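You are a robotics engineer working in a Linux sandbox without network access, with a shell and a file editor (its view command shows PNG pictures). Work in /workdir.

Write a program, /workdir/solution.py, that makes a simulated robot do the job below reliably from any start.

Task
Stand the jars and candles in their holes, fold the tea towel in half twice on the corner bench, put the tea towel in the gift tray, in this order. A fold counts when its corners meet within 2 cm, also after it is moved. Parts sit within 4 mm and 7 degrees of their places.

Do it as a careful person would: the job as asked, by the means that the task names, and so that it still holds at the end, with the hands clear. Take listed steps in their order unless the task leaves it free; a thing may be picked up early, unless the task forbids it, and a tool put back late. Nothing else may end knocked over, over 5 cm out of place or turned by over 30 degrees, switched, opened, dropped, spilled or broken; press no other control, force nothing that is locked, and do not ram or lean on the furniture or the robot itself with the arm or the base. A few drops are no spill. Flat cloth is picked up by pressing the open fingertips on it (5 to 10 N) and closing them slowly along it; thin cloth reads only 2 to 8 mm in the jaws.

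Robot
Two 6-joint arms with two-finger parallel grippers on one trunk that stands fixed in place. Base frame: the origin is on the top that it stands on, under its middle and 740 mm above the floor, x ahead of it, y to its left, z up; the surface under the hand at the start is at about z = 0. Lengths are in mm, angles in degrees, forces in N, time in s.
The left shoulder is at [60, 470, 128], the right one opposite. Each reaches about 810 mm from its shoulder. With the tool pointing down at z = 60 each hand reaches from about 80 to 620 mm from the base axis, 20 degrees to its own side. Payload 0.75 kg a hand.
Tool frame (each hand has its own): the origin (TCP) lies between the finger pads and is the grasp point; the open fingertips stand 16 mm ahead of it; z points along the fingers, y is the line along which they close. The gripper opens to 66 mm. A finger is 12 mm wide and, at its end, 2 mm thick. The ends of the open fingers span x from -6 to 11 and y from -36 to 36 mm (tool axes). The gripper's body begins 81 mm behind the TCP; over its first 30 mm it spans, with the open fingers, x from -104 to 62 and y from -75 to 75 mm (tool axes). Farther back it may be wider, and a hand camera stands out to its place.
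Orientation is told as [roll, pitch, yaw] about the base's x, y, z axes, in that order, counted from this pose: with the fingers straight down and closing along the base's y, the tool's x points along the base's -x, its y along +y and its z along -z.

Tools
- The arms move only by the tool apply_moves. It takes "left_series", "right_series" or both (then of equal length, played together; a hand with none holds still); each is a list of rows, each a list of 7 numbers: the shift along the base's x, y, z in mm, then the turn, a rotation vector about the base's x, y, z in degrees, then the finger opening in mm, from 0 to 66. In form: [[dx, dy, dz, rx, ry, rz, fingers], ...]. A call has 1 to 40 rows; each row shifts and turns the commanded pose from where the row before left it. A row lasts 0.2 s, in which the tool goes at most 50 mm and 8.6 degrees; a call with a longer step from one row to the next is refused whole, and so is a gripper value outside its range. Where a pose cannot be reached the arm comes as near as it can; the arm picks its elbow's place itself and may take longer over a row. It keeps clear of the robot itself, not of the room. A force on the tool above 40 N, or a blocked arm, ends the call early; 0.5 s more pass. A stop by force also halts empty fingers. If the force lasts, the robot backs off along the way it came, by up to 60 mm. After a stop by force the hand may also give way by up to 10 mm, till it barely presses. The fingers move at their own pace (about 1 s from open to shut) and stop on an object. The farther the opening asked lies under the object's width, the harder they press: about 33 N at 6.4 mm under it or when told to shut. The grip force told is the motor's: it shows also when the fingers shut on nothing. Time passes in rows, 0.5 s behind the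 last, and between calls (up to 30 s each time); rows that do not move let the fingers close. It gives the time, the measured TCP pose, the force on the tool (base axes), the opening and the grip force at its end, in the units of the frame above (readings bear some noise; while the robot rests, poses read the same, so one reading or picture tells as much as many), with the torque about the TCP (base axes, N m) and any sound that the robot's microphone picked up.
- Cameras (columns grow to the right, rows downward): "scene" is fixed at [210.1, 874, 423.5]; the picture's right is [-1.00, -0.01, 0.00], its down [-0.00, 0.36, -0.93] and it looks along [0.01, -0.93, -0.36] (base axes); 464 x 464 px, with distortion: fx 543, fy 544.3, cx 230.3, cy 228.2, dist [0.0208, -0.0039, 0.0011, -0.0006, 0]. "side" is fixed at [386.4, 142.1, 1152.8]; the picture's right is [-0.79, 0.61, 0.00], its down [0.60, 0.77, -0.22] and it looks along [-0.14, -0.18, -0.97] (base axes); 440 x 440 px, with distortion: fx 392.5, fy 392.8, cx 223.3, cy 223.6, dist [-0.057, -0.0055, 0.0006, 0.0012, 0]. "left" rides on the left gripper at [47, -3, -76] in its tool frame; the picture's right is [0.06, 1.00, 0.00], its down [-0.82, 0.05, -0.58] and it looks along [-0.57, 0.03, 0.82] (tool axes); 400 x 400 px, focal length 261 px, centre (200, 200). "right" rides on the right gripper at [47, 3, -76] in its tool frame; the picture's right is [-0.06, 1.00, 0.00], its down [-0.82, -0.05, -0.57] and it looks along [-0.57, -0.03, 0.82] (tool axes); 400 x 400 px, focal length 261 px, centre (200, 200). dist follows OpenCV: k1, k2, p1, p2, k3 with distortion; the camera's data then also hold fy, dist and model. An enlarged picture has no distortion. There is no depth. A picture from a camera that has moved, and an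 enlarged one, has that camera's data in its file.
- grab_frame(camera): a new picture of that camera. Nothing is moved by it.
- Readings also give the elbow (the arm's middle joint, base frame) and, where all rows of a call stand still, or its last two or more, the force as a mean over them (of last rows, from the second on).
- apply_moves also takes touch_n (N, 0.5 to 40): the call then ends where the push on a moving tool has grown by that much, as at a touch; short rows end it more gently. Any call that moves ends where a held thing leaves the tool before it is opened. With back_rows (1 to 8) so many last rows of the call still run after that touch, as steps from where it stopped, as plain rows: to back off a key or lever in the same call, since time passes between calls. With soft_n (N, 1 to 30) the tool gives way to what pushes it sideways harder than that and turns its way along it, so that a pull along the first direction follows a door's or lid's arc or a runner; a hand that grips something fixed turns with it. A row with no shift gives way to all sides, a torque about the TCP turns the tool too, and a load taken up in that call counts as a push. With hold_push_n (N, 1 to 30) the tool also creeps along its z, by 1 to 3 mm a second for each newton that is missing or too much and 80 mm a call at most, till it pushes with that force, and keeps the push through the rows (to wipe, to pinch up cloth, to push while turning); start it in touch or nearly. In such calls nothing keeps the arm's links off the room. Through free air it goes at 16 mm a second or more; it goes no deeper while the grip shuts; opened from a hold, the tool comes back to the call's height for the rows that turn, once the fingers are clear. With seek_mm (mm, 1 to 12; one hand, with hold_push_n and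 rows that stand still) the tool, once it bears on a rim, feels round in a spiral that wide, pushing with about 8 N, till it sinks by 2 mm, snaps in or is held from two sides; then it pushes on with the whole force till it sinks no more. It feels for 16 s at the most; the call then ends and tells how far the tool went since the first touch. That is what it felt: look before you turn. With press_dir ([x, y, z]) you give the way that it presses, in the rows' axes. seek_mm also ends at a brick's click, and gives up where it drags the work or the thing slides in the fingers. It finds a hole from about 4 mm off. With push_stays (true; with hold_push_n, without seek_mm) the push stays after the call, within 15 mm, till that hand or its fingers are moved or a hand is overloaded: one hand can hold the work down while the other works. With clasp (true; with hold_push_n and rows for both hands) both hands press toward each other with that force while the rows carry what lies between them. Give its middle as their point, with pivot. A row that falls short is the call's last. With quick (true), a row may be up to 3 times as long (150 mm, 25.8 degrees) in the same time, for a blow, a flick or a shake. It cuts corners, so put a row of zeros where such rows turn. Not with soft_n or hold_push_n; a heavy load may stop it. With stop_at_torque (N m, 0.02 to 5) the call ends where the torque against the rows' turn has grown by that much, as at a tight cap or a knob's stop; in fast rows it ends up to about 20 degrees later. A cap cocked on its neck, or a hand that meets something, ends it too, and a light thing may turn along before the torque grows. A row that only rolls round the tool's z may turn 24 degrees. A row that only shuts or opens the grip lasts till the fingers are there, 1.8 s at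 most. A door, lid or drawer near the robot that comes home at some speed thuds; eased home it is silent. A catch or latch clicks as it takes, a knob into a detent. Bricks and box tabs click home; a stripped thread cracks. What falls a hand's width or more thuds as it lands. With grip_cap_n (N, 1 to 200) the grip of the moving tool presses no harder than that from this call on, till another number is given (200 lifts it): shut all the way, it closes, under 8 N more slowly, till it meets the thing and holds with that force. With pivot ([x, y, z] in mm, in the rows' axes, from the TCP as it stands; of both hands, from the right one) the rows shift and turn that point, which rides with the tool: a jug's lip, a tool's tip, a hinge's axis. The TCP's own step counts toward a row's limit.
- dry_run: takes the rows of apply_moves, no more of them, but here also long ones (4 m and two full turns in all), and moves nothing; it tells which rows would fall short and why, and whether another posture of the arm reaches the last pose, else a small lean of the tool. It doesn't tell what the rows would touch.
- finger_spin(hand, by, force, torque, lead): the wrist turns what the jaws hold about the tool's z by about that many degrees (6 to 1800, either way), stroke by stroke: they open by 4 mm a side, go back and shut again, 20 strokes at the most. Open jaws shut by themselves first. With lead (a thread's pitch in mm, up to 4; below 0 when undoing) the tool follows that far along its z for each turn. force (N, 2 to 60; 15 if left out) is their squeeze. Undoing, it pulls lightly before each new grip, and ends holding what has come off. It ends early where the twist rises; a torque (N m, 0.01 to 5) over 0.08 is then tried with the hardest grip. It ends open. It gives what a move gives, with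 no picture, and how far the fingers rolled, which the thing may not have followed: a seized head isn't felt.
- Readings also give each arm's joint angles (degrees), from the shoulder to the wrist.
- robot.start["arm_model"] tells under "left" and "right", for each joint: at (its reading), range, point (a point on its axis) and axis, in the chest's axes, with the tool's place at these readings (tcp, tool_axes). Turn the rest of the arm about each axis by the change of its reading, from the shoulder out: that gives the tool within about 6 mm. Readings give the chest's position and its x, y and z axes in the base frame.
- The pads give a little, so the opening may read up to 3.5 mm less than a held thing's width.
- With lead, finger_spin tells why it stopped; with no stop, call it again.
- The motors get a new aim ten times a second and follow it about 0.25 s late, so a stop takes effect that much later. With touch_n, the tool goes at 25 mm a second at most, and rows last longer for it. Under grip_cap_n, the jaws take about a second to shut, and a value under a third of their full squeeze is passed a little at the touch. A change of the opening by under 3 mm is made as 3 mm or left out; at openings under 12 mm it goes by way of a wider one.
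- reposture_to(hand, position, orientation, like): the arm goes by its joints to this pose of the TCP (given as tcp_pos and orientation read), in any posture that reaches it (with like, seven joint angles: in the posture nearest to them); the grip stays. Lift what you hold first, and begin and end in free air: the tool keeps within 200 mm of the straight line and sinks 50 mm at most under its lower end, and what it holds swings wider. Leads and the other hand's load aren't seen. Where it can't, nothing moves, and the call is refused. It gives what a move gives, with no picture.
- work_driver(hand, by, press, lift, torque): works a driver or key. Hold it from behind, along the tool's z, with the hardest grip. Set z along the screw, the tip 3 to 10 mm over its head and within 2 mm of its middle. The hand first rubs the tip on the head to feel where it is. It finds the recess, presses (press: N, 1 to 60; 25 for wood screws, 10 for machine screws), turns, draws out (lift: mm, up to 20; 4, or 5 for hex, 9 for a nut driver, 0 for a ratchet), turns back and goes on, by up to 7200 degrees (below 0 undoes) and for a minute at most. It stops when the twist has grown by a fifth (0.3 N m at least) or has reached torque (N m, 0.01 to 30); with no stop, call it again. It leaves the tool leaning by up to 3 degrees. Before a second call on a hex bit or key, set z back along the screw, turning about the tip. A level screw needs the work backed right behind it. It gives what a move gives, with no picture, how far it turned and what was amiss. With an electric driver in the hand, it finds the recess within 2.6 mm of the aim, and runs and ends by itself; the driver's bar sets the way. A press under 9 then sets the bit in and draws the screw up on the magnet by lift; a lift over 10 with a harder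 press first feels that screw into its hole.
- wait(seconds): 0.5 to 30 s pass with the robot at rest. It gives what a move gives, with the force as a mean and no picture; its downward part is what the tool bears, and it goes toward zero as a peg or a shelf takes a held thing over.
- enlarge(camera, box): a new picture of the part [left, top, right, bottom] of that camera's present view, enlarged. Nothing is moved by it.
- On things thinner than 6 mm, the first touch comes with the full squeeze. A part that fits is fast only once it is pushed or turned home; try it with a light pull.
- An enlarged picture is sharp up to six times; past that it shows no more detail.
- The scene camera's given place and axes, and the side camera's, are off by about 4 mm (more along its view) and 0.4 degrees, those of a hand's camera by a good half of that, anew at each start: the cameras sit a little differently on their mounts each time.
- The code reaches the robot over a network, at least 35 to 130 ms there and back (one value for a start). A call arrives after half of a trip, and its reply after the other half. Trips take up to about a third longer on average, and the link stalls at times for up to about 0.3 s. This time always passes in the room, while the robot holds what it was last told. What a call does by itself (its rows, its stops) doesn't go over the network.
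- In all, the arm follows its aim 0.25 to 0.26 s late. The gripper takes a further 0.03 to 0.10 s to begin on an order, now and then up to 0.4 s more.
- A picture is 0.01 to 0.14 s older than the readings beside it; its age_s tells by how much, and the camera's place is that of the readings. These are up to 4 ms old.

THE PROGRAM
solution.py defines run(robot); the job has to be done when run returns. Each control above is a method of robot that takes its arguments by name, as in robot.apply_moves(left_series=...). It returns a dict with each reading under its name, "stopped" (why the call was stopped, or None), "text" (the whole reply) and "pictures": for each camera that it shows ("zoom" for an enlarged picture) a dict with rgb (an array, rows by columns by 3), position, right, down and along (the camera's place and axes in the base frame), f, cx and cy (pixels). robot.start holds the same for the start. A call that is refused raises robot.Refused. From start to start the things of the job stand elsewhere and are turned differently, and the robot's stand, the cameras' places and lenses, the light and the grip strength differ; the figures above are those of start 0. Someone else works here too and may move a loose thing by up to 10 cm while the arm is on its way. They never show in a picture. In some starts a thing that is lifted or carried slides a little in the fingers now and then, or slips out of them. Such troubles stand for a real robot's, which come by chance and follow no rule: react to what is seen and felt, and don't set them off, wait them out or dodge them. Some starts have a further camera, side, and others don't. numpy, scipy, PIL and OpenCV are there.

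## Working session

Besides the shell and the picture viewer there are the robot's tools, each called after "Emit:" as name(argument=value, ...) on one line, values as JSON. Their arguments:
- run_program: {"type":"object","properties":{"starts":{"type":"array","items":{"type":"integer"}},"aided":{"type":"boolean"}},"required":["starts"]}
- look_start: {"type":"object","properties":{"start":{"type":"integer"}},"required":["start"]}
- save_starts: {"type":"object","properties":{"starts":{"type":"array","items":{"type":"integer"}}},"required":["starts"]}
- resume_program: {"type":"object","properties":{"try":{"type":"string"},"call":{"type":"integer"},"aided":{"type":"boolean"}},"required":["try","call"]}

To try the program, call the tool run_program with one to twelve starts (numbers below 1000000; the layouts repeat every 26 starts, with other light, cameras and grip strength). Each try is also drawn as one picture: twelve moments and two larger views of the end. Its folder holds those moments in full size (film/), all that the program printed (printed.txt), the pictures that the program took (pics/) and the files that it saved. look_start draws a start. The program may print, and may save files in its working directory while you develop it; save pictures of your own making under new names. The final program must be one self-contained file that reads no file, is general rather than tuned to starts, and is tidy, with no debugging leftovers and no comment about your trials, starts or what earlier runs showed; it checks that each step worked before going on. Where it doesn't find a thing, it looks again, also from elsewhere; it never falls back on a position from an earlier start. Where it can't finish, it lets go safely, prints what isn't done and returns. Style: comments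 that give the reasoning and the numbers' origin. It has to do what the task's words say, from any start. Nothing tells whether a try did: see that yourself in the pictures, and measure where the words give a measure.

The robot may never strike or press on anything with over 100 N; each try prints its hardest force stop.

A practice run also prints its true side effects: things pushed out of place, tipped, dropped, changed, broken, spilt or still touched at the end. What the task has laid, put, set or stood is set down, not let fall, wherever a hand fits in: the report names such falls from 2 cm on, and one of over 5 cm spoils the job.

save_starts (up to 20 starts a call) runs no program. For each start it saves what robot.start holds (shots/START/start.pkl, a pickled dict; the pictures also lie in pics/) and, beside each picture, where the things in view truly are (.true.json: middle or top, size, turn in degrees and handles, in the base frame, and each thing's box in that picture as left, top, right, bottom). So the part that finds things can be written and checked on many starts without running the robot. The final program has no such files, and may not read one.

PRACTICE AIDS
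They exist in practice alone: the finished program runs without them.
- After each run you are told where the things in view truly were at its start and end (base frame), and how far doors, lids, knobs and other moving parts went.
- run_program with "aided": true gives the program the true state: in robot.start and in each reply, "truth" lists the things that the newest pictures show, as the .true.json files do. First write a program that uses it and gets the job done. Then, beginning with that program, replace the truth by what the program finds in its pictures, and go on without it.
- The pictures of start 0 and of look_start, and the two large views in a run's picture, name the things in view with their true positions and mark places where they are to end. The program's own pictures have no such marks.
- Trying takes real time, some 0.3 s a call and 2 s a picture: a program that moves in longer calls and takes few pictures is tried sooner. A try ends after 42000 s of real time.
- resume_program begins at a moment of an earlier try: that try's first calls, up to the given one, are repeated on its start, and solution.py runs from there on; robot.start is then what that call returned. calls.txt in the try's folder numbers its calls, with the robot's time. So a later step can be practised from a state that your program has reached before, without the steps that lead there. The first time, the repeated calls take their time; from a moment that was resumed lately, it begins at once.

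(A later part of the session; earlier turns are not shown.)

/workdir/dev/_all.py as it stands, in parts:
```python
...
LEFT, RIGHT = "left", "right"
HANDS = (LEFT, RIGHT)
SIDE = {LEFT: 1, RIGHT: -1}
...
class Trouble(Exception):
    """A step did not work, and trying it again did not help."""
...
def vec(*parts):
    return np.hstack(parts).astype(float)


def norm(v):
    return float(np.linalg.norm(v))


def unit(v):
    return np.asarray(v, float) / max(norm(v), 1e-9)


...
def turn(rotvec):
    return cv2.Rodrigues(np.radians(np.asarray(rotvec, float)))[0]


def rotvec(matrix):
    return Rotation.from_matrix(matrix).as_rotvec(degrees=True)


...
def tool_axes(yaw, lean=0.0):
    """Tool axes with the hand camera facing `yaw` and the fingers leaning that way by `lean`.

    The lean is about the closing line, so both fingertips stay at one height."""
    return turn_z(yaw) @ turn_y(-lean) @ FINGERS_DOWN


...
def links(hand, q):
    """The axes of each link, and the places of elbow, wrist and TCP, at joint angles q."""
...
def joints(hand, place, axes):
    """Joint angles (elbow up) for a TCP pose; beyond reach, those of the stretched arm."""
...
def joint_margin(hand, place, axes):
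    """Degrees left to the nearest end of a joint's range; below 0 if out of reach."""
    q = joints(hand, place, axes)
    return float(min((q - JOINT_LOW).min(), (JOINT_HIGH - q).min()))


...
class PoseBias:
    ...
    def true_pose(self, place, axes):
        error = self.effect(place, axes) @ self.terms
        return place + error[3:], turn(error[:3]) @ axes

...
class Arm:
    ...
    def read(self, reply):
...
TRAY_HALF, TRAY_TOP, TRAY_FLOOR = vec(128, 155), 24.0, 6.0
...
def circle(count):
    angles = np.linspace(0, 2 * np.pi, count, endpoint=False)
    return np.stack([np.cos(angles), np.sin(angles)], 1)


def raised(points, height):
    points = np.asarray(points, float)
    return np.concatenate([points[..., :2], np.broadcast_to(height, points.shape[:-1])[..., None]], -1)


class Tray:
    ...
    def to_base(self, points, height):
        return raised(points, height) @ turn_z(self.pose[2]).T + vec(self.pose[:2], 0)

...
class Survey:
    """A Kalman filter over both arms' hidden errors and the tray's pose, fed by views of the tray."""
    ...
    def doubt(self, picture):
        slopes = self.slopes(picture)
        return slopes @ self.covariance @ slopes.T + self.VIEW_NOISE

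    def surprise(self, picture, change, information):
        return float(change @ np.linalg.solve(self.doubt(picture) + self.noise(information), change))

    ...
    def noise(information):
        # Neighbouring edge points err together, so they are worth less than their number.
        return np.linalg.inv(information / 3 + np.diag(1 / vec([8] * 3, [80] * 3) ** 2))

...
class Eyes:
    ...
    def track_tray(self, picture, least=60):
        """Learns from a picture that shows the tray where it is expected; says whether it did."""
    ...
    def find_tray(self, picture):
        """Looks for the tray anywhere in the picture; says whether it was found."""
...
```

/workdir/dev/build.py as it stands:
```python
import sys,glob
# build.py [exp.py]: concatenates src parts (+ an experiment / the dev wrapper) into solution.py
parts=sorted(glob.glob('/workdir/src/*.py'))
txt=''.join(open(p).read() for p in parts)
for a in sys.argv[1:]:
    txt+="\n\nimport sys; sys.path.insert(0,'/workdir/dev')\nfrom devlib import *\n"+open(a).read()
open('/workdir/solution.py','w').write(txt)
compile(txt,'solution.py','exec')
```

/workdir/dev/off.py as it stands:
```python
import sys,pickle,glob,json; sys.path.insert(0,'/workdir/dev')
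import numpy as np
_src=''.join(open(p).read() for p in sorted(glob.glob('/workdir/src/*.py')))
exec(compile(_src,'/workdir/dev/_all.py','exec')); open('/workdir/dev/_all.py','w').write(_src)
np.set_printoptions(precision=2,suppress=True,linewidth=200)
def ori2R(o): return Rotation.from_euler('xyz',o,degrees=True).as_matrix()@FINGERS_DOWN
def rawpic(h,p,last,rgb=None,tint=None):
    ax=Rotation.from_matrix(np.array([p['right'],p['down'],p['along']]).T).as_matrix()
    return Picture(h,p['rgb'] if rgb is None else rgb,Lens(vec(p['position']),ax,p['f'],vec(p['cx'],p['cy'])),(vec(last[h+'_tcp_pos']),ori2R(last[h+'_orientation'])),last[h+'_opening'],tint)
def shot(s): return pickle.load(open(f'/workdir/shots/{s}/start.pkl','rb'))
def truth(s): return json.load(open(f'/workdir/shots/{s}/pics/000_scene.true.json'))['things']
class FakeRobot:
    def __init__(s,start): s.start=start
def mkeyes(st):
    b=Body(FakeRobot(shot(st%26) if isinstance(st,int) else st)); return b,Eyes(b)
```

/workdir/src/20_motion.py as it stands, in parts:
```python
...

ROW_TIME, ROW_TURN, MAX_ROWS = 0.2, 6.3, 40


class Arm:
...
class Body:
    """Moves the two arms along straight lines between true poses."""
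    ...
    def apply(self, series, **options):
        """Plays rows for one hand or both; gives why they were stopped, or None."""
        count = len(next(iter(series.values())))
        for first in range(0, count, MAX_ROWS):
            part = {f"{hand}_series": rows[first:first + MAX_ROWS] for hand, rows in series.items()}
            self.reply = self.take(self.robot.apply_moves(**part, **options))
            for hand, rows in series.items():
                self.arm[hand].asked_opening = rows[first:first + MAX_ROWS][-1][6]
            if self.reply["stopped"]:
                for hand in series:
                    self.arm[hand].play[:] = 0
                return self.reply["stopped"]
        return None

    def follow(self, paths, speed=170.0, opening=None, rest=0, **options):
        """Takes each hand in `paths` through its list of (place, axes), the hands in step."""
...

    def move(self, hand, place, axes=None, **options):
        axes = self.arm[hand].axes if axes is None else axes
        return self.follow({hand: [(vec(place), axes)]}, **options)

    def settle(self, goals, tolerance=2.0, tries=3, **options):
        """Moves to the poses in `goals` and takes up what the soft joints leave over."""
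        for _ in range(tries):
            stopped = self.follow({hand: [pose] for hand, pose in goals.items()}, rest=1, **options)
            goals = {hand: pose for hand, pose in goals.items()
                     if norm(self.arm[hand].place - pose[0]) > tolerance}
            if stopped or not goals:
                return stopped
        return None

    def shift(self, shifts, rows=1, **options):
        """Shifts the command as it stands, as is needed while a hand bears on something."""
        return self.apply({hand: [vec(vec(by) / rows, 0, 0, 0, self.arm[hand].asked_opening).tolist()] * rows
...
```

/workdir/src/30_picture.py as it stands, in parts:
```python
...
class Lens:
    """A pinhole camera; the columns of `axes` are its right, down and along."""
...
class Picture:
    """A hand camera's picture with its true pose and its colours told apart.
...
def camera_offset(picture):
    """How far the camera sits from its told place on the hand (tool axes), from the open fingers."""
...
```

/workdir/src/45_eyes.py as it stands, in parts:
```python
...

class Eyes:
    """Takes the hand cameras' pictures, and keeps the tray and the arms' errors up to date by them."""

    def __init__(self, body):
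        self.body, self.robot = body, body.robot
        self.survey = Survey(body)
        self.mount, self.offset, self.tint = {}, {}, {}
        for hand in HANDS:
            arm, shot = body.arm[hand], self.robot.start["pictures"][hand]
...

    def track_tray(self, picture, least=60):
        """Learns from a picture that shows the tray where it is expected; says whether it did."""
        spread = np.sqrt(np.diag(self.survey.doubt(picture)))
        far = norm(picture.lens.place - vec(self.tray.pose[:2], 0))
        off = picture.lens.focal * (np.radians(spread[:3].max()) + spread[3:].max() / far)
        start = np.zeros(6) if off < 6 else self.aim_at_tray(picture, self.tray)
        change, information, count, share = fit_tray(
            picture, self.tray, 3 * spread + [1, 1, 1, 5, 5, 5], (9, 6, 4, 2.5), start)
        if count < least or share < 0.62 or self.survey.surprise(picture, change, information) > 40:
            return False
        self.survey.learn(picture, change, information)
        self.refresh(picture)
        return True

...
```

```bash
cd /workdir && python3 dev/tile.py viz/a.png 2 600 start0/pics/000_scene.png start0/pics/000_side.png start0/pics/000_left.png start0/pics/000_right.png; cat shots/0/pics/000_scene.true.json | head -c 3000; ls runs; cat dev/tile.py
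```

```text
{"time_s": 0.0, "things": [{"name": "gift tray", "centre": [329.0, -428.0, 12.0], "size": [256.0, 310.0, 24.0], "yaw": -6.0, "tilt": 0, "foot_top_z": [0.0, 24.0], "box": [121, 176, 246, 227]}, {"name": "jam jar", "centre": [237.0, 359.0, 33.0], "size": [38.0, 38.0, 54.0], "yaw": 2.0, "tilt": 0, "foot_top_z": [6.0, 60.0], "box": [197, 362, 230, 421]}, {"name": "jam jar", "centre": [353.0, 343.0, 33.0], "size": [38.0, 38.0, 54.0], "yaw": -19.0, "tilt": 0, "foot_top_z": [6.0, 60.0], "box": [96, 354, 133, 411]}, {"name": "jam jar", "centre": [413.0, 343.0, 33.0], "size": [38.0, 38.0, 54.0], "yaw": -90.0, "tilt": 0, "foot_top_z": [6.0, 60.0], "box": [43, 354, 82, 405]}, {"name": "beeswax candle", "centre": [256.0, 276.0, 41.0], "size": [22.0, 22.0, 70.0], "yaw": -90.0, "tilt": 0, "foot_top_z": [6.0, 76.0], "box": [192, 315, 210, 371]}, {"name": "beeswax candle", "centre": [314.0, 279.0, 41.0], "size": [22.0, 22.0, 70.0], "yaw": 149.0, "tilt": 0, "foot_top_z": [6.0, 76.0], "box": [145, 316, 166, 373]}, {"name": "beeswax candle", "centre": [393.0, 272.0, 41.0], "size": [22.0, 22.0, 70.0], "yaw": -135.0, "tilt": 0, "foot_top_z": [6.0, 76.0], "box": [84, 313, 105, 370]}, {"name": "tea towel", "centre": [373.0, 5.0, 21.0], "corners": [[306.0, -52.0, 48.0], [385.0, -123.0, 3.0], [458.0, 78.0, 13.0], [341.0, 107.0, 2.0]], "top_z": 74.0, "own_corners": [[387.0, 120.0, 2.0], [318.0, -9.0, 1.0], [394.0, -110.0, 1.0], [404.0, 79.0, 1.0]], "lies_open": 0.24, "box": [83, 234, 187, 311]}, {"name": "corner bench", "top": [300.0, -22.0, 0.0], "size": [1295.0, 786.0], "yaw": -90.0}, {"name": "gift tray", "top": [323.0, -484.0, 6.0], "size": [240.0, 180.0], "yaw": -6.0}, {"name": "plywood goods board", "centre": [330.0, 312.0, 5.0], "size": [150.0, 240.0, 10.0], "yaw": -90.0, "tilt":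 0, "foot_top_z": [0.0, 10.0], "box": [37, 348, 238, 432]}, {"name": "green t-shirt", "centre": [379.0, 510.0, 35.0], "corners": [[288.0, 457.0, 7.0], [448.0, 428.0, 10.0], [476.0, 556.0, 2.0], [338.0, 618.0, 11.0]], "top_z": 120.0, "own_corners": [[281.0, 488.0, 2.0], [371.0, 475.0, 1.0], [450.0, 439.0, 1.0], [344.0, 608.0, 1.0]], "lies_open": 0.22, "neck": [476.0, 549.0, 8.0], "box": [-7, 391, 135, 466]}]}003_start0
004_start0
004_start13
004_start4
005_start0
006_start2
007_start0
007_start2
008_start2
import sys,cv2,numpy as np,os
# usage: tile.py out cols size files...
out,cols,size=sys.argv[1],int(sys.argv[2]),int(sys.argv[3])
ims=[]
for f in sys.argv[4:]:
    im=cv2.imread(f)
    h,w=im.shape[:2]; k=size/max(h,w)
    im=cv2.resize(im,(int(round(w*k)),int(round(h*k))),interpolation=cv2.INTER_AREA if k<1 else cv2.INTER_CUBIC)
    c=np.zeros((size,size,3),np.uint8); c[:im.shape[0],:im.shape[1]]=im
    cv2.putText(c,os.path.basename(f)[:-4],(3,14),0,0.45,(0,0,0),3); cv2.putText(c,os.path.basename(f)[:-4],(3,14),0,0.45,(0,255,255),1)
    ims.append(c)
while len(ims)%cols: ims.append(np.zeros((size,size,3),np.uint8))
cv2.imwrite(out,np.vstack([np.hstack(ims[i:i+cols]) for i in range(0,len(ims),cols)]))
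```

View /workdir/viz/a.png

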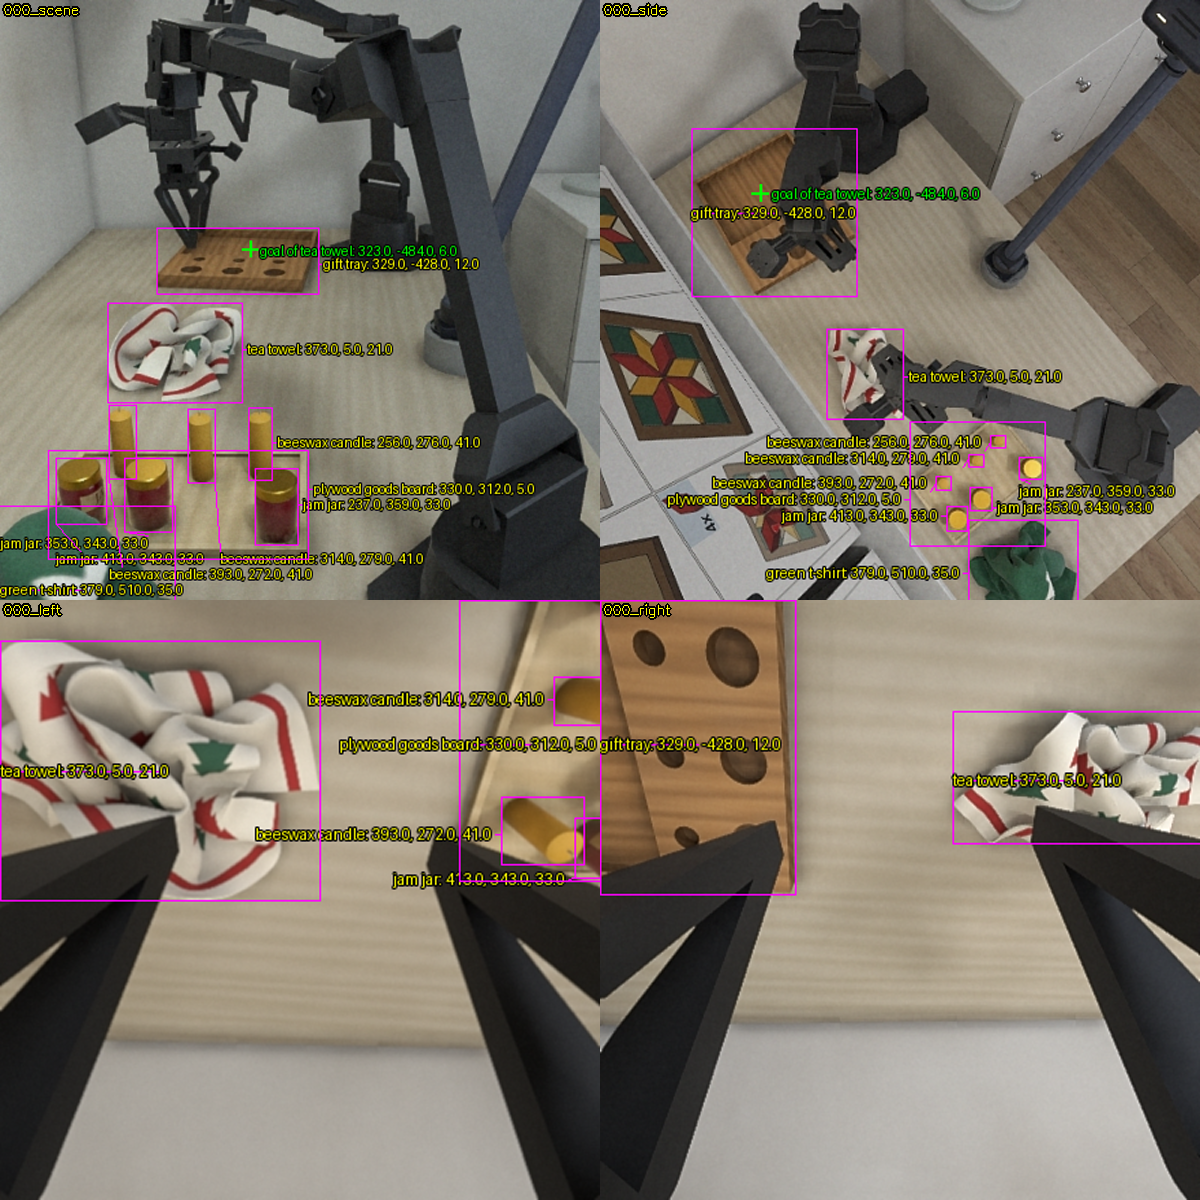

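```bash
cd /workdir && cat > dev/t7.py <<'E'
exec(open('/workdir/dev/off.py').read())
for s in range(0,26,3):
    b,e=mkeyes(s)
    print(s,[ (e.mount[h][0], e.offset[h], rotvec(e.mount[h][1])) for h in HANDS])
E
python3 dev/t7.py | sed 's/array//g'; ls runs/008_start2 runs/004_start0 | head -50
```

```text
0 [(([ 47.23,  -2.97, -76.31]), ([ 2.12, -0.85,  0.33]), ([-28.1 , -26.49,  83.74])), (([ 48.5 ,   3.34, -75.48]), ([-0.97, -1.8 , -2.47]), ([-26.89, -28.5 ,  90.32]))]
3 [(([ 46.83,  -2.84, -75.8 ]), ([0.85, 2.72, 3.21]), ([-28.05, -26.45,  83.61])), (([ 45.9 ,   3.14, -75.69]), ([ 0.78,  0.54, -3.29]), ([-26.72, -28.52,  90.18]))]
6 [(([ 47.36,  -2.65, -75.93]), ([-0.18, -2.86, -1.57]), ([-28.12, -26.44,  83.53])), (([ 47.76,   3.64, -75.32]), ([-2.16, -4.04, -2.09]), ([-26.9 , -28.56,  90.09]))]
9 [(([ 46.66,  -2.75, -76.33]), ([-0.07, -1.55,  0.98]), ([-28.13, -26.44,  83.74])), (([ 44.92,   3.32, -75.32]), ([ 2.96,  0.72, -5.6 ]), ([-26.91, -28.57,  90.39]))]
12 [(([ 47.04,  -2.82, -76.09]), ([-3.1 ,  1.5 ,  4.52]), ([-28.1 , -26.43,  83.62])), (([ 48.33,   1.71, -75.19]), ([ 0.53,  0.34, -1.15]), ([-26.96, -28.54,  90.14]))]
15 [(([ 47.16,  -2.65, -75.93]), ([ 2.79,  0.31, -0.67]), ([-28.  , -26.42,  83.65])), (([ 48.51,   2.79, -75.27]), ([-0.41,  0.49,  0.04]), ([-26.79, -28.51,  90.24]))]
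18 [(([ 46.77,  -2.5 , -76.13]), ([ 2.33, -0.71, -1.83]), ([-28.1 , -26.44,  83.63])), (([ 47.19,   4.01, -75.28]), ([-0.71, -1.01, -1.21]), ([-27.  , -28.57,  90.13]))]
21 [(([ 46.73,  -2.77, -76.22]), ([-0.17,  1.99,  2.25]), ([-27.98, -26.47,  83.56])), (([ 46.16,   1.55, -75.41]), ([0.96, 5.11, 0.14]), ([-26.75, -28.54,  90.14]))]
24 [(([ 47.  ,  -2.97, -76.18]), ([0.02, 0.21, 0.15]), ([-28.02, -26.51,  83.55])), (([ 48.32,   2.02, -75.49]), ([-2.34, -1.77,  1.  ]), ([-26.76, -28.65,  90.13]))]
runs/004_start0:
calls.txt
film
film.png
fits.pkl
p001_right_0.pkl
p001_right_0.png
p002_right_1.pkl
p002_right_1.png
p003_right_2.pkl
p003_right_2.png
p004_right_3.pkl
p004_right_3.png
p005_right_4.pkl
p005_right_4.png
p006_right_5.pkl
p006_right_5.png
p007_right_6.pkl
p007_right_6.png
p008_right_7.pkl
p008_right_7.png
p009_right_8.pkl
p009_right_8.png
p010_right_9.pkl
p010_right_9.png
p011_right_10.pkl
p011_right_10.png
p012_right_11.pkl
p012_right_11.png
p013_right_12.pkl
p013_right_12.png
p014_right_13.pkl
p014_right_13.png
p015_right_14.pkl
p015_right_14.png
p016_right_15.pkl
p016_right_15.png
p017_right_16.pkl
p017_right_16.png
p018_right_17.pkl
p018_right_17.png
p019_right_18.pkl
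p019_right_18.png
p020_right_19.pkl
p020_right_19.png
p021_right_20.pkl
p021_right_20.png
p022_right_21.pkl
p022_right_21.png
p023_side_.pkl
```

```bash
cd /workdir && cat > dev/t7.py <<'E'
exec(open('/workdir/dev/off.py').read())
for run in ('004_start0','004_start4','007_start2','008_start2'):
  for f in sorted(glob.glob(f'/workdir/runs/{run}/p*.pkl'))[:7]:
    d=pickle.load(open(f,'rb'))
    if not isinstance(d,dict): print(type(d)); break
    try:
        h=d['kw']['camera'] if 'kw' in d else 'right'
        if h not in HANDS: continue
        last=d['last']; p=d['pic']
        A=ori2R(last[h+'_orientation']); print(run,h,A.T@(vec(p['position'])-last[h+'_tcp_pos']), last[h+'_tcp_pos'])
    except Exception as ex: print(d.keys()); break
st=shot(9); print(st['right_tcp_pos'],st['right_orientation'],st['right_joint angles'],st['pictures']['right']['position'], st['arm_model']['right']['tcp'])
print(links('right',vec(st['right_joint angles']))[3])
E
python3 dev/t7.py
```

```text
004_start0 right [ 48.22   4.02 -75.95] [268.5, -375.0, 184.0]
004_start0 right [ 46.66   4.4  -75.45] [341.8, -309.3, 191.5]
004_start0 right [ 47.16   4.55 -75.62] [342.8, -327.5, 204.6]
004_start0 right [ 48.63   2.91 -75.41] [277.2, -300.4, 226.4]
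004_start0 right [ 48.45   3.48 -75.96] [280.6, -340.9, 195.0]
004_start0 right [ 47.96   3.7  -75.16] [381.9, -313.3, 183.1]
004_start0 right [ 48.47   3.21 -74.98] [370.8, -333.8, 233.2]
004_start4 right [ 45.93   3.35 -75.04] [326.9, -233.3, 175.3]
004_start4 right [ 45.83   2.37 -75.79] [400.9, -169.3, 192.0]
004_start4 right [ 46.09   2.65 -75.76] [401.5, -184.1, 200.5]
004_start4 right [ 46.95   4.21 -75.5 ] [334.9, -159.1, 216.9]
004_start4 right [ 46.67   3.57 -75.09] [337.2, -201.8, 186.2]
004_start4 right [ 46.06   3.44 -75.99] [434.8, -173.1, 184.6]
004_start4 right [ 46.75   3.96 -75.62] [423.4, -194.1, 224.1]
007_start2 right [ 49.     2.5  -75.21] [329.9, -137.5, 299.0]
008_start2 right [ 48.27   3.24 -76.17] [291.4, 32.6, 21.7]
[373.2, -188.7, 216.5] [-0.5, 0.4, 0.1] [41.9, 12.6, 0.0, 75.8, -0.1, 92.3, 41.8] [ 328.8 -184.8  292.1] [373.3, -188.9, 88.4]
[ 233.64 -314.66  895.66]
```

```bash
cd /workdir && cat > dev/t7.py <<'E'
exec(open('/workdir/dev/off.py').read())
for s in range(0,26,2):
  st=shot(s); out=[]
  for h in HANDS:
    q=vec(st[h+'_joint angles'])[[0,1,3,4,5,6]]
    fr,_,_,tcp=links(h,q); A=ori2R(st[h+'_orientation'])
    p=st['pictures'][h]
    out+= [A.T@(st[h+'_tcp_pos']-tcp), A.T@(vec(p['position'])-tcp)]
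  print(s,*out, st['chest position'], st['pictures']['right'].get('age_s'))
E
python3 dev/t7.py
```

```text
0 [-0.08  0.41 -0.13] [ 47.15  -2.56 -76.45] [ 0.41 -0.36 -0.34] [ 48.91   2.98 -75.82] [0.1, -0.2, 128.0] 0.024
2 [ 0.48  0.04 -0.7 ] [ 47.54  -3.14 -77.23] [ 0.17 -0.52 -0.17] [ 48.23   0.94 -75.38] [0.1, -0.2, 128.0] 0.049
4 [ 0.43  0.38 -0.37] [ 47.09  -2.4  -76.4 ] [ 0.01 -0.55 -0.12] [ 46.39   3.8  -75.71] [0.0, -0.1, 128.0] 0.047
6 [-0.08  0.66 -0.23] [ 47.28  -1.99 -76.16] [ 0.47 -0.32 -0.15] [ 48.22   3.32 -75.47] [-0.1, -0.0, 128.2] 0.022
8 [-0.09  0.5  -0.8 ] [ 46.94  -2.41 -77.11] [ 0.22 -0.35 -0.04] [ 47.77   4.01 -75.56] [0.0, 0.0, 127.9] 0.037
10 [ 0.37  0.06 -0.27] [ 47.7   -2.54 -76.25] [ 0.42  0.16 -0.19] [ 47.23   4.13 -75.61] [0.1, 0.0, 128.2] 0.104
12 [0.54 0.51 0.09] [ 47.58  -2.32 -76.  ] [-0.26 -0.14 -0.78] [ 48.07   1.57 -75.96] [-0.2, -0.1, 127.9] 0.045
14 [ 0.58  0.18 -0.28] [ 47.61  -2.66 -76.38] [ 0.53 -0.1  -0.3 ] [ 47.26   1.45 -75.8 ] [0.1, -0.2, 128.0] 0.042
16 [ 0.01  0.34 -0.17] [ 46.8   -2.61 -76.45] [ 0.11 -0.35 -0.24] [ 46.34   1.76 -75.84] [0.1, -0.2, 128.0] 0.029
18 [ 0.69  0.37 -0.72] [ 47.45  -2.13 -76.85] [-0.11 -0.3  -0.15] [ 47.09   3.71 -75.43] [0.2, -0.0, 128.0] 0.028
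20 [-0.03  0.35 -0.75] [ 46.83  -2.4  -76.89] [ 0.85  0.09 -0.32] [ 47.01   1.61 -75.94] [-0.0, 0.1, 127.9] 0.025
22 [ 0.48  0.39 -0.56] [ 47.51  -2.45 -76.46] [ 0.48 -0.47 -0.69] [ 48.43   3.12 -76.12] [-0.1, -0.0, 127.9] 0.117
24 [ 0.19  0.57 -0.74] [ 47.19  -2.4  -76.92] [ 0.2  -0.37 -0.31] [ 48.52   1.65 -75.79] [-0.0, -0.0, 127.9] 0.035
```

```bash
cd /workdir && python3 - <<'E'
import re
p='src/45_eyes.py'; s=open(p).read()
a=s.index('class Eyes:'); b=s.index('    def track_tray')
s=s[:a]+'''CAMERA_PLACE = {LEFT: vec(47, -3, -76), RIGHT: vec(47, 3, -76)}
# The middle of that half of a hand camera's picture which the fingers leave clear, in tool axes.
CLEAR_VIEW = unit(vec(-0.3, 0, 0.95))


def looking_at(hand, eye, target, facing):
    """The tool pose with the camera at `eye` and `target` in clear view, its far side toward `facing`."""
    axes = tool_axes(facing)
    now, wanted = axes @ CLEAR_VIEW, unit(target - eye)
    axes = turn(unit(np.cross(now, wanted)) * np.degrees(np.arccos(np.clip(now @ wanted, -1, 1)))) @ axes
    return eye - axes @ CAMERA_PLACE[hand], axes


class Eyes:
    """Takes the hand cameras' pictures, and keeps the tray and the arms' errors up to date by them."""

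    def __init__(self, body):
        self.body, self.robot = body, body.robot
        self.survey = Survey(body)
        self.mount, self.tint = {}, dict.fromkeys(HANDS)
        for hand in HANDS:
            shot = self.robot.start["pictures"][hand]
            told = Rotation.from_matrix(np.array([shot["right"], shot["down"], shot["along"]]).T).as_matrix()
            self.mount[hand] = [CAMERA_PLACE[hand].copy(), body.arm[hand].read_axes.T @ told]
            self.measure_mount(self.picture(hand, shot))

    @property
    def tray(self):
        return self.survey.tray

    def measure_mount(self, picture):
        offset, share = camera_offset(picture)
        if share > 0.7:
            self.mount[picture.hand][0] += offset
        return share > 0.7

    def lens(self, hand, tool, shot):
        (place, axes), (mount_place, mount_axes) = tool, self.mount[hand]
        return Lens(place + axes @ mount_place, axes @ mount_axes, shot["f"], vec(shot["cx"], shot["cy"]))

    def picture(self, hand, shot):
        arm = self.body.arm[hand]
        picture = Picture(hand, shot["rgb"], self.lens(hand, arm.pose, shot), arm.pose, arm.opening, self.tint[hand])
        picture.shot, picture.read_pose = shot, (arm.read_place, arm.read_axes)
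        return picture

    def refresh(self, picture):
        picture.tool = self.body.arm[picture.hand].bias.true_pose(*picture.read_pose)
        picture.lens = self.lens(picture.hand, picture.tool, picture.shot)

    def look(self, hand, points=None, margin=0.0):
        """A new picture; with `points`, enlarged to hold them and `margin` mm around them."""
        if points is not None:
            shot = self.robot.start["pictures"][hand]
            size = shot["rgb"].shape[0]
            lens = self.lens(hand, self.body.arm[hand].pose, shot)
            around = np.reshape(points, (-1, 1, 3)) + margin * raised(circle(8), 0)
            pixels = np.clip(np.nan_to_num(lens.pixels(around.reshape(-1, 3))), 0, size)
            low, high = pixels.min(0), pixels.max(0)
            side = int(np.clip((high - low).max(), size / 5, size))
            left, top = np.clip((low + high - side) / 2, 0, size - side).astype(int).tolist()
            if side < 0.9 * size:
                reply = self.robot.enlarge(camera=hand, box=[left, top, left + side, top + side])
                return self.picture(hand, reply["pictures"]["zoom"])
        return self.picture(hand, self.robot.grab_frame(camera=hand)["pictures"][hand])

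    def look_at_tray(self, hand):
        corners = TRAY_HALF * [[1, 1], [1, -1], [-1, -1], [-1, 1]]
        return self.look(hand, self.tray.to_base(corners, TRAY_TOP), 40)

'''+s[b:]
open(p,'w').write(s)
E
cat > dev/t8.py <<'E'
exec(open('/workdir/dev/off.py').read())
for s in (0,2,4,13,16):
    t=truth(s)[0]; c=vec(t['centre'][:2],12); print(s,c)
    for h,eyes in ((LEFT,[(200,60,330),(380,60,330),(280,0,230),(300,200,330)]),(RIGHT,[(200,-60,330),(380,-60,330),(300,-200,330)])):
      for e in eyes:
        row=[]
        for f in range(-180,180,30):
            p,A=looking_at(h,vec(e),c,f); q=joints(h,p,A); m=joint_margin(h,p,A)
            row.append('%4d'%q[5] if m>2 else '   .')
        print(h[0],e,''.join(row))
E
python3 dev/t8.py
```

```text
0 [ 329. -428.   12.]
l (200, 60, 330)  -46 -36 -24 -12   0  13  24  35  45   .   . -51
l (380, 60, 330) -122 -89 -63 -39   .   .  24  41  61  87 127   .
l (280, 0, 230)    . -52 -45 -34 -22 -10   0   9  18   .   .   .
l (300, 200, 330) -132 -95 -73 -55 -37 -21  -3  14  35  62  98 156
r (200, -60, 330)    .   .   .   .   .   .   .   .   .   .   .   .
r (380, -60, 330)    .   .   .   .   .   .   .   .   .   .   .   .
r (300, -200, 330) -130-162 165 134 106   .   .   .   .   .   . -99
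2 [ 317. -305.   12.]
l (200, 60, 330)  -56 -41 -26 -10   4  19  34  49  66   .   . -73
l (380, 60, 330) -119 -87 -61   .   .   .  34  50  71 100 142-163
l (280, 0, 230)  -63 -55 -42 -28 -14   0  12  24  33   .   .   .
l (300, 200, 330) -126 -92 -70 -51 -33 -16   1  20  42  69 108   .
r (200, -60, 330) -117-146   . 154 126   .   .   .   .   .   .   .
r (380, -60, 330)    .   .   .   .   .   .   .   .   .   .   .   .
r (300, -200, 330) -123-157   . 133 102  75  48   .   . -37 -65 -92
4 [ 346. -276.   12.]
l (200, 60, 330)  -54 -39 -23  -7   8  24  39  55  74   .   . -73
l (380, 60, 330) -117 -86 -60   .   .   .  35  51  72 100 142-161
l (280, 0, 230)  -51 -46 -35 -22  -8   5  17  28  35   .   .   .
l (300, 200, 330) -121 -88 -66 -48 -31 -14   2  20  41  68 105   .
r (200, -60, 330) -113-143   . 154 125   .   .   .   .   .   .   .
r (380, -60, 330)    .   .   .   .   .   .   .   .   .   .   .   .
r (300, -200, 330) -119-154   . 131 100  73  46  19  -7 -34 -61 -88
13 [ 319. -244.   12.]
l (200, 60, 330)  -60 -43 -26  -9   7  24  40  58  79 118   . -82
l (380, 60, 330) -117 -87 -60   .   .   .   .  55  77 107 149-159
l (280, 0, 230)  -69 -55 -40 -24  -8   7  21  34  45  56   .   .
l (300, 200, 330) -123 -90 -67 -48 -31 -13   4  23  45  73 113   .
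r (200, -60, 330) -111-141   . 155 126   .   .   .   .   .   .   .
r (380, -60, 330)    .   .   .   .   .   .   .   .   .   .   .   .
r (300, -200, 330) -119-154   . 130  98  71  44  18  -9 -36 -62 -89
16 [ 321. -162.   12.]
l (200, 60, 330)  -67 -47 -28  -9  10  29  48  69  96 143-140 -94
l (380, 60, 330) -116 -86   .   .   .   .   .  63  86 117 158-155
l (280, 0, 230)  -77 -57 -39 -20  -1  17  35  52  69  94   .-104
l (300, 200, 330) -118 -87 -64 -45 -27  -8   9  29  51  80 122   .
r (200, -60, 330) -102-133   . 157 125  96  68   .   .   .   . -75
r (380, -60, 330)    .-159   . 143   .   .   .   .   .   .   .   .
r (300, -200, 330) -115-153 163 122  90  63  38  14 -10 -35 -59 -85
```

```bash
cd /workdir && python3 - <<'E'
p='src/20_motion.py'; s=open(p).read()
s=s.replace('''    def move(self, hand, place, axes=None, **options):
        axes = self.arm[hand].axes if axes is None else axes
        return self.follow({hand: [(vec(place), axes)]}, **options)
''','''    def move(self, hand, place, axes=None, **options):
        axes = self.arm[hand].axes if axes is None else axes
        return self.follow({hand: [(vec(place), axes)]}, **options)

    def travel(self, goals, height=150.0, **options):
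        """Moves to the poses in `goals`, not sideways below `height`."""
        def lifted(place, axes):
            return vec(place[:2], max(place[2], height)), axes

        options.setdefault("rest", 1)
        paths = {hand: [lifted(*self.arm[hand].pose), lifted(*goal), goal] for hand, goal in goals.items()}
        return self.follow(paths, **options)

    def park(self, hands=HANDS, **options):
        return self.travel({hand: (PARK * [1, SIDE[hand], 1], tool_axes(0)) for hand in hands}, **options)
''')
s=s.replace('''ROW_TIME, ROW_TURN, MAX_ROWS = 0.2, 6.3, 40
''','''ROW_TIME, ROW_TURN, MAX_ROWS = 0.2, 6.3, 40
PARK = vec(300, 330, 280)
''')
s=s.replace('''        count = len(next(iter(series.values())))
        for first''','''        longest = max(max(norm(row[:3]) / 49, norm(row[3:6]) / 8.4) for rows in series.values() for row in rows)
        if longest > 1:
            parts = int(np.ceil(longest))
            series = {hand: [[v / parts for v in row[:6]] + row[6:] for row in rows for _ in range(parts)]
                      for hand, rows in series.items()}
        count = len(next(iter(series.values())))
        for first''')
open(p,'w').write(s)
E
cat > src/50_survey.py <<'E'


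# ---------------------------------------------------------------- finding the tray and the arms' errors

# Places of the camera, and rolls of the wrist, from which each hand looks at the tray. They
# spread over the postures in which the hand will work.
SURVEY_VIEWS = {
    RIGHT: [((330, -330, 300), 80), ((250, -230, 260), 0), ((330, -200, 300), -80), ((240, -120, 300), -130)],
    LEFT: [((300, 180, 330), -100), ((380, 60, 300), -50), ((270, 30, 220), 0), ((380, 60, 300), 60),
           ((280, 160, 300), 110)]}
OVERVIEWS = [((270, -330, 380), 0), ((250, -200, 380), 0), ((270, -450, 380), 0), ((330, -300, 330), -40)]


def view_pose(hand, eye, target, roll):
    """The reachable way of looking at `target` from near `eye` with the wrist nearest to `roll`."""
    for pull in (0, 0.15, 0.3, 0.5):
        nearer = eye + pull * vec((target - eye)[:2], 0)
        poses = [looking_at(hand, nearer, target, facing) for facing in range(0, 360, 10)]
        poses = [pose for pose in poses if joint_margin(hand, *pose) > 3]
        if poses:
            return min(poses, key=lambda pose: abs(joints(hand, *pose)[5] - roll))
    return None


def locate_tray(body, eyes):
    for place, yaw in OVERVIEWS:
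        body.travel({RIGHT: (vec(place), tool_axes(yaw))}, opening=0)
        picture = eyes.look(RIGHT)
        if eyes.tint[RIGHT] is None:
            eyes.tint[RIGHT] = picture.tint
        if eyes.find_tray(picture):
            return
    raise Trouble("the gift tray is not to be seen")


def survey_arms(body, eyes):
    body.park([LEFT], opening=0)
    eyes.tint[LEFT] = eyes.look(LEFT).tint
    locate_tray(body, eyes)
    for hand in (RIGHT, LEFT):
        for eye, roll in SURVEY_VIEWS[hand]:
            pose = view_pose(hand, vec(eye), vec(eyes.tray.pose[:2], TRAY_TOP), roll)
            if pose is not None:
                body.travel({hand: pose})
                eyes.track_tray(eyes.look_at_tray(hand))
        body.park([hand])
E
cat > exp/spy_track.py <<'E'
_learn=Survey.learn
def learn(self,picture,change,information):
    pre=np.sqrt(np.diag(self.doubt(picture))); sur=self.surprise(picture,change,information)
    _learn(self,picture,change,information)
    SPY.log('   LEARN',picture.hand,'q',joints(picture.hand,*picture.read_pose).round(0),'chg',np.round(change,2).tolist(),'pre',pre.round(2).tolist(),'noise',np.sqrt(np.diag(self.noise(information))).round(2).tolist(),'sur %.1f'%sur,self.tray.pose)
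Survey.learn=learn
E
cat > exp/e2.py <<'E'
def run(robot):
    global SPY
    S=SPY=Spy(robot); b=Body(S); e=Eyes(b)
    survey_arms(b,e)
    pickle.dump((e.mount,e.tint,e.survey.covariance,e.tray.pose,{h:b.arm[h].bias.terms for h in HANDS}),open(f'cal.pkl','wb'))
    print(e.tray.pose,S.clock)
E
python3 dev/build.py exp/spy_track.py exp/e2.py
```

```text
(no output)
```

Emit:
run_program(starts=[0,2,16], aided=true)

```text
start 0: the program ran to its end; ended at 60 s after 25 calls; force stops 0; side effects: none; picture: runs/009_start0/film.png
truly, at the start (base frame, mm): gift tray middle [329.0, -428.0, 12.0], turned -6.0 degrees; jam jar middle [237.0, 359.0, 33.0], turned 2.0 degrees; jam jar middle [353.0, 343.0, 33.0], turned -19.0 degrees; jam jar middle [413.0, 343.0, 33.0], turned -90.0 degrees; beeswax candle middle [256.0, 276.0, 41.0], turned -90.0 degrees; beeswax candle middle [314.0, 279.0, 41.0], turned 149.0 degrees; beeswax candle middle [393.0, 272.0, 41.0], turned -135.0 degrees; tea towel middle [373.0, 5.0, 21.0], its own corners [[387.0, 120.0, 2.0], [318.0, -9.0, 1.0], [394.0, -110.0, 1.0], [404.0, 79.0, 1.0]], 24% lying open; corner bench top [300.0, -22.0, 0.0], turned -90.0 degrees; gift tray top [323.0, -484.0, 6.0], turned -6.0 degrees; plywood goods board middle [330.0, 312.0, 5.0], turned -90.0 degrees; green t-shirt middle [379.0, 510.0, 35.0], its own corners (two of the hem, then the upper outer ends) [[281.0, 488.0, 2.0], [371.0, 475.0, 1.0], [450.0, 439.0, 1.0], [344.0, 608.0, 1.0]], the middle of its top edge [476.0, 549.0, 8.0], 22% lying open
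truly, at the end (base frame, mm): gift tray middle [329.0, -428.0, 12.0], turned -6.0 degrees; jam jar middle [237.0, 359.0, 33.0], turned 2.0 degrees; jam jar middle [353.0, 343.0, 33.0], turned -19.0 degrees; jam jar middle [413.0, 343.0, 33.0], turned -90.0 degrees; beeswax candle middle [256.0, 276.0, 41.0], turned -90.0 degrees; beeswax candle middle [314.0, 279.0, 41.0], turned 149.0 degrees; beeswax candle middle [393.0, 272.0, 41.0], turned -135.0 degrees; tea towel middle [373.0, 5.0, 21.0], its own corners [[387.0, 120.0, 2.0], [318.0, -9.0, 1.0], [394.0, -110.0, 1.0], [404.0, 79.0, 1.0]], 24% lying open; corner bench top [300.0, -22.0, 0.0], turned -90.0 degrees; gift tray top [323.0, -484.0, 6.0], turned -6.0 degrees; plywood goods board middle [330.0, 312.0, 5.0], turned -90.0 degrees; green t-shirt middle [379.0, 510.0, 35.0], its own corners (two of the hem, then the upper outer ends) [[281.0, 488.0, 2.0], [371.0, 475.0, 1.0], [450.0, 439.0, 1.0], [344.0, 608.0, 1.0]], the middle of its top edge [476.0, 549.0, 8.0], 22% lying open
[ 326.8 -425.9  354.1] 60.3

start 2: the program ran to its end; ended at 72 s after 26 calls; force stops 0; side effects: none; picture: runs/009_start2/film.png
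truly, at the start (base frame, mm): gift tray middle [317.0, -305.0, 12.0], turned -74.0 degrees; jam jar middle [256.0, 394.0, 33.0], turned -90.0 degrees; jam jar middle [330.0, 394.0, 33.0], turned -90.0 degrees; jam jar middle [404.0, 394.0, 33.0], turned -90.0 degrees; beeswax candle middle [256.0, 326.0, 41.0], turned -90.0 degrees; beeswax candle middle [352.0, 326.0, 41.0], turned -94.0 degrees; beeswax candle middle [404.0, 326.0, 41.0], turned -90.0 degrees; tea towel middle [339.0, 25.0, 21.0], its own corners [[338.0, 142.0, 2.0], [279.0, 7.0, 2.0], [370.0, -80.0, 1.0], [404.0, 107.0, 1.0]], 23% lying open; corner bench top [300.0, 28.0, 0.0], turned -90.0 degrees; gift tray top [262.0, -320.0, 6.0], turned -74.0 degrees; plywood goods board middle [330.0, 362.0, 5.0], turned -90.0 degrees
truly, at the end (base frame, mm): gift tray middle [317.0, -305.0, 12.0], turned -74.0 degrees; jam jar middle [256.0, 394.0, 33.0], turned -90.0 degrees; jam jar middle [330.0, 394.0, 33.0], turned -90.0 degrees; jam jar middle [404.0, 394.0, 33.0], turned -90.0 degrees; beeswax candle middle [256.0, 326.0, 41.0], turned -90.0 degrees; beeswax candle middle [352.0, 326.0, 41.0], turned -94.0 degrees; beeswax candle middle [404.0, 326.0, 41.0], turned -90.0 degrees; tea towel middle [339.0, 25.0, 21.0], its own corners [[338.0, 142.0, 2.0], [279.0, 7.0, 2.0], [370.0, -80.0, 1.0], [404.0, 107.0, 1.0]], 23% lying open; corner bench top [300.0, 28.0, 0.0], turned -90.0 degrees; gift tray top [262.0, -320.0, 6.0], turned -74.0 degrees; plywood goods board middle [330.0, 362.0, 5.0], turned -90.0 degrees; green t-shirt middle [379.0, 560.0, 35.0], its own corners (two of the hem, then the upper outer ends) [[281.0, 538.0, 2.0], [371.0, 525.0, 1.0], [450.0, 489.0, 1.0], [344.0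, 658.0, 1.0]], the middle of its top edge [476.0, 599.0, 8.0], 22% lying open
[ 316.1 -303.6  285.7] 71.7

start 16: the program ran to its end; ended at 66 s after 24 calls; force stops 0; side effects: none; picture: runs/009_start16/film.png
truly, at the start (base frame, mm): gift tray middle [321.0, -162.0, 12.0], turned -94.0 degrees; jam jar middle [277.0, 342.0, 33.0], turned 0.0 degrees; jam jar middle [330.0, 344.0, 33.0], turned -90.0 degrees; jam jar middle [419.0, 352.0, 33.0], turned 56.0 degrees; beeswax candle middle [288.0, 282.0, 41.0], turned -113.0 degrees; beeswax candle middle [347.0, 260.0, 41.0], turned 5.0 degrees; beeswax candle middle [461.0, 228.0, 35.0], turned 69.0 degrees; tea towel middle [380.0, -6.0, 30.0], its own corners [[411.0, 95.0, 2.0], [327.0, -15.0, 1.0], [387.0, -140.0, 25.0], [457.0, 54.0, 1.0]], 22% lying open; corner bench top [300.0, -22.0, 0.0], turned -90.0 degrees; gift tray top [264.0, -158.0, 6.0], turned -94.0 degrees; plywood goods board middle [330.0, 312.0, 5.0], turned -90.0 degrees; green t-shirt middle [379.0, 510.0, 35.0], its own corners (two of the hem, then the upper outer ends) [[281.0, 488.0, 2.0], [371.0, 475.0, 1.0], [450.0, 439.0, 1.0], [344.0, 608.0, 1.0]], the middle of its top edge [476.0, 549.0, 8.0], 22% lying open
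truly, at the end (base frame, mm): gift tray middle [321.0, -162.0, 12.0], turned -94.0 degrees; jam jar middle [277.0, 342.0, 33.0], turned 0.0 degrees; jam jar middle [330.0, 344.0, 33.0], turned -90.0 degrees; jam jar middle [419.0, 352.0, 33.0], turned 56.0 degrees; beeswax candle middle [288.0, 282.0, 41.0], turned -113.0 degrees; beeswax candle middle [347.0, 260.0, 41.0], turned 5.0 degrees; beeswax candle middle [461.0, 228.0, 35.0], turned 69.0 degrees; tea towel middle [380.0, -6.0, 30.0], its own corners [[411.0, 95.0, 2.0], [327.0, -15.0, 1.0], [387.0, -140.0, 25.0], [457.0, 54.0, 1.0]], 22% lying open; corner bench top [300.0, -22.0, 0.0], turned -90.0 degrees; gift tray top [264.0, -158.0, 6.0], turned -94.0 degrees; plywood goods board middle [330.0, 312.0, 5.0], turned -90.0 degrees; green t-shirt middle [379.0, 510.0, 35.0], its own corners (two of the hem, then the upper outer ends) [[281.0, 488.0, 2.0], [371.0, 475.0, 1.0], [450.0, 439.0, 1.0], [344.0, 608.0, 1.0]], the middle of its top edge [476.0, 549.0, 8.0], 22% lying open
[ 317.3 -162.3  265.4] 66.0
```

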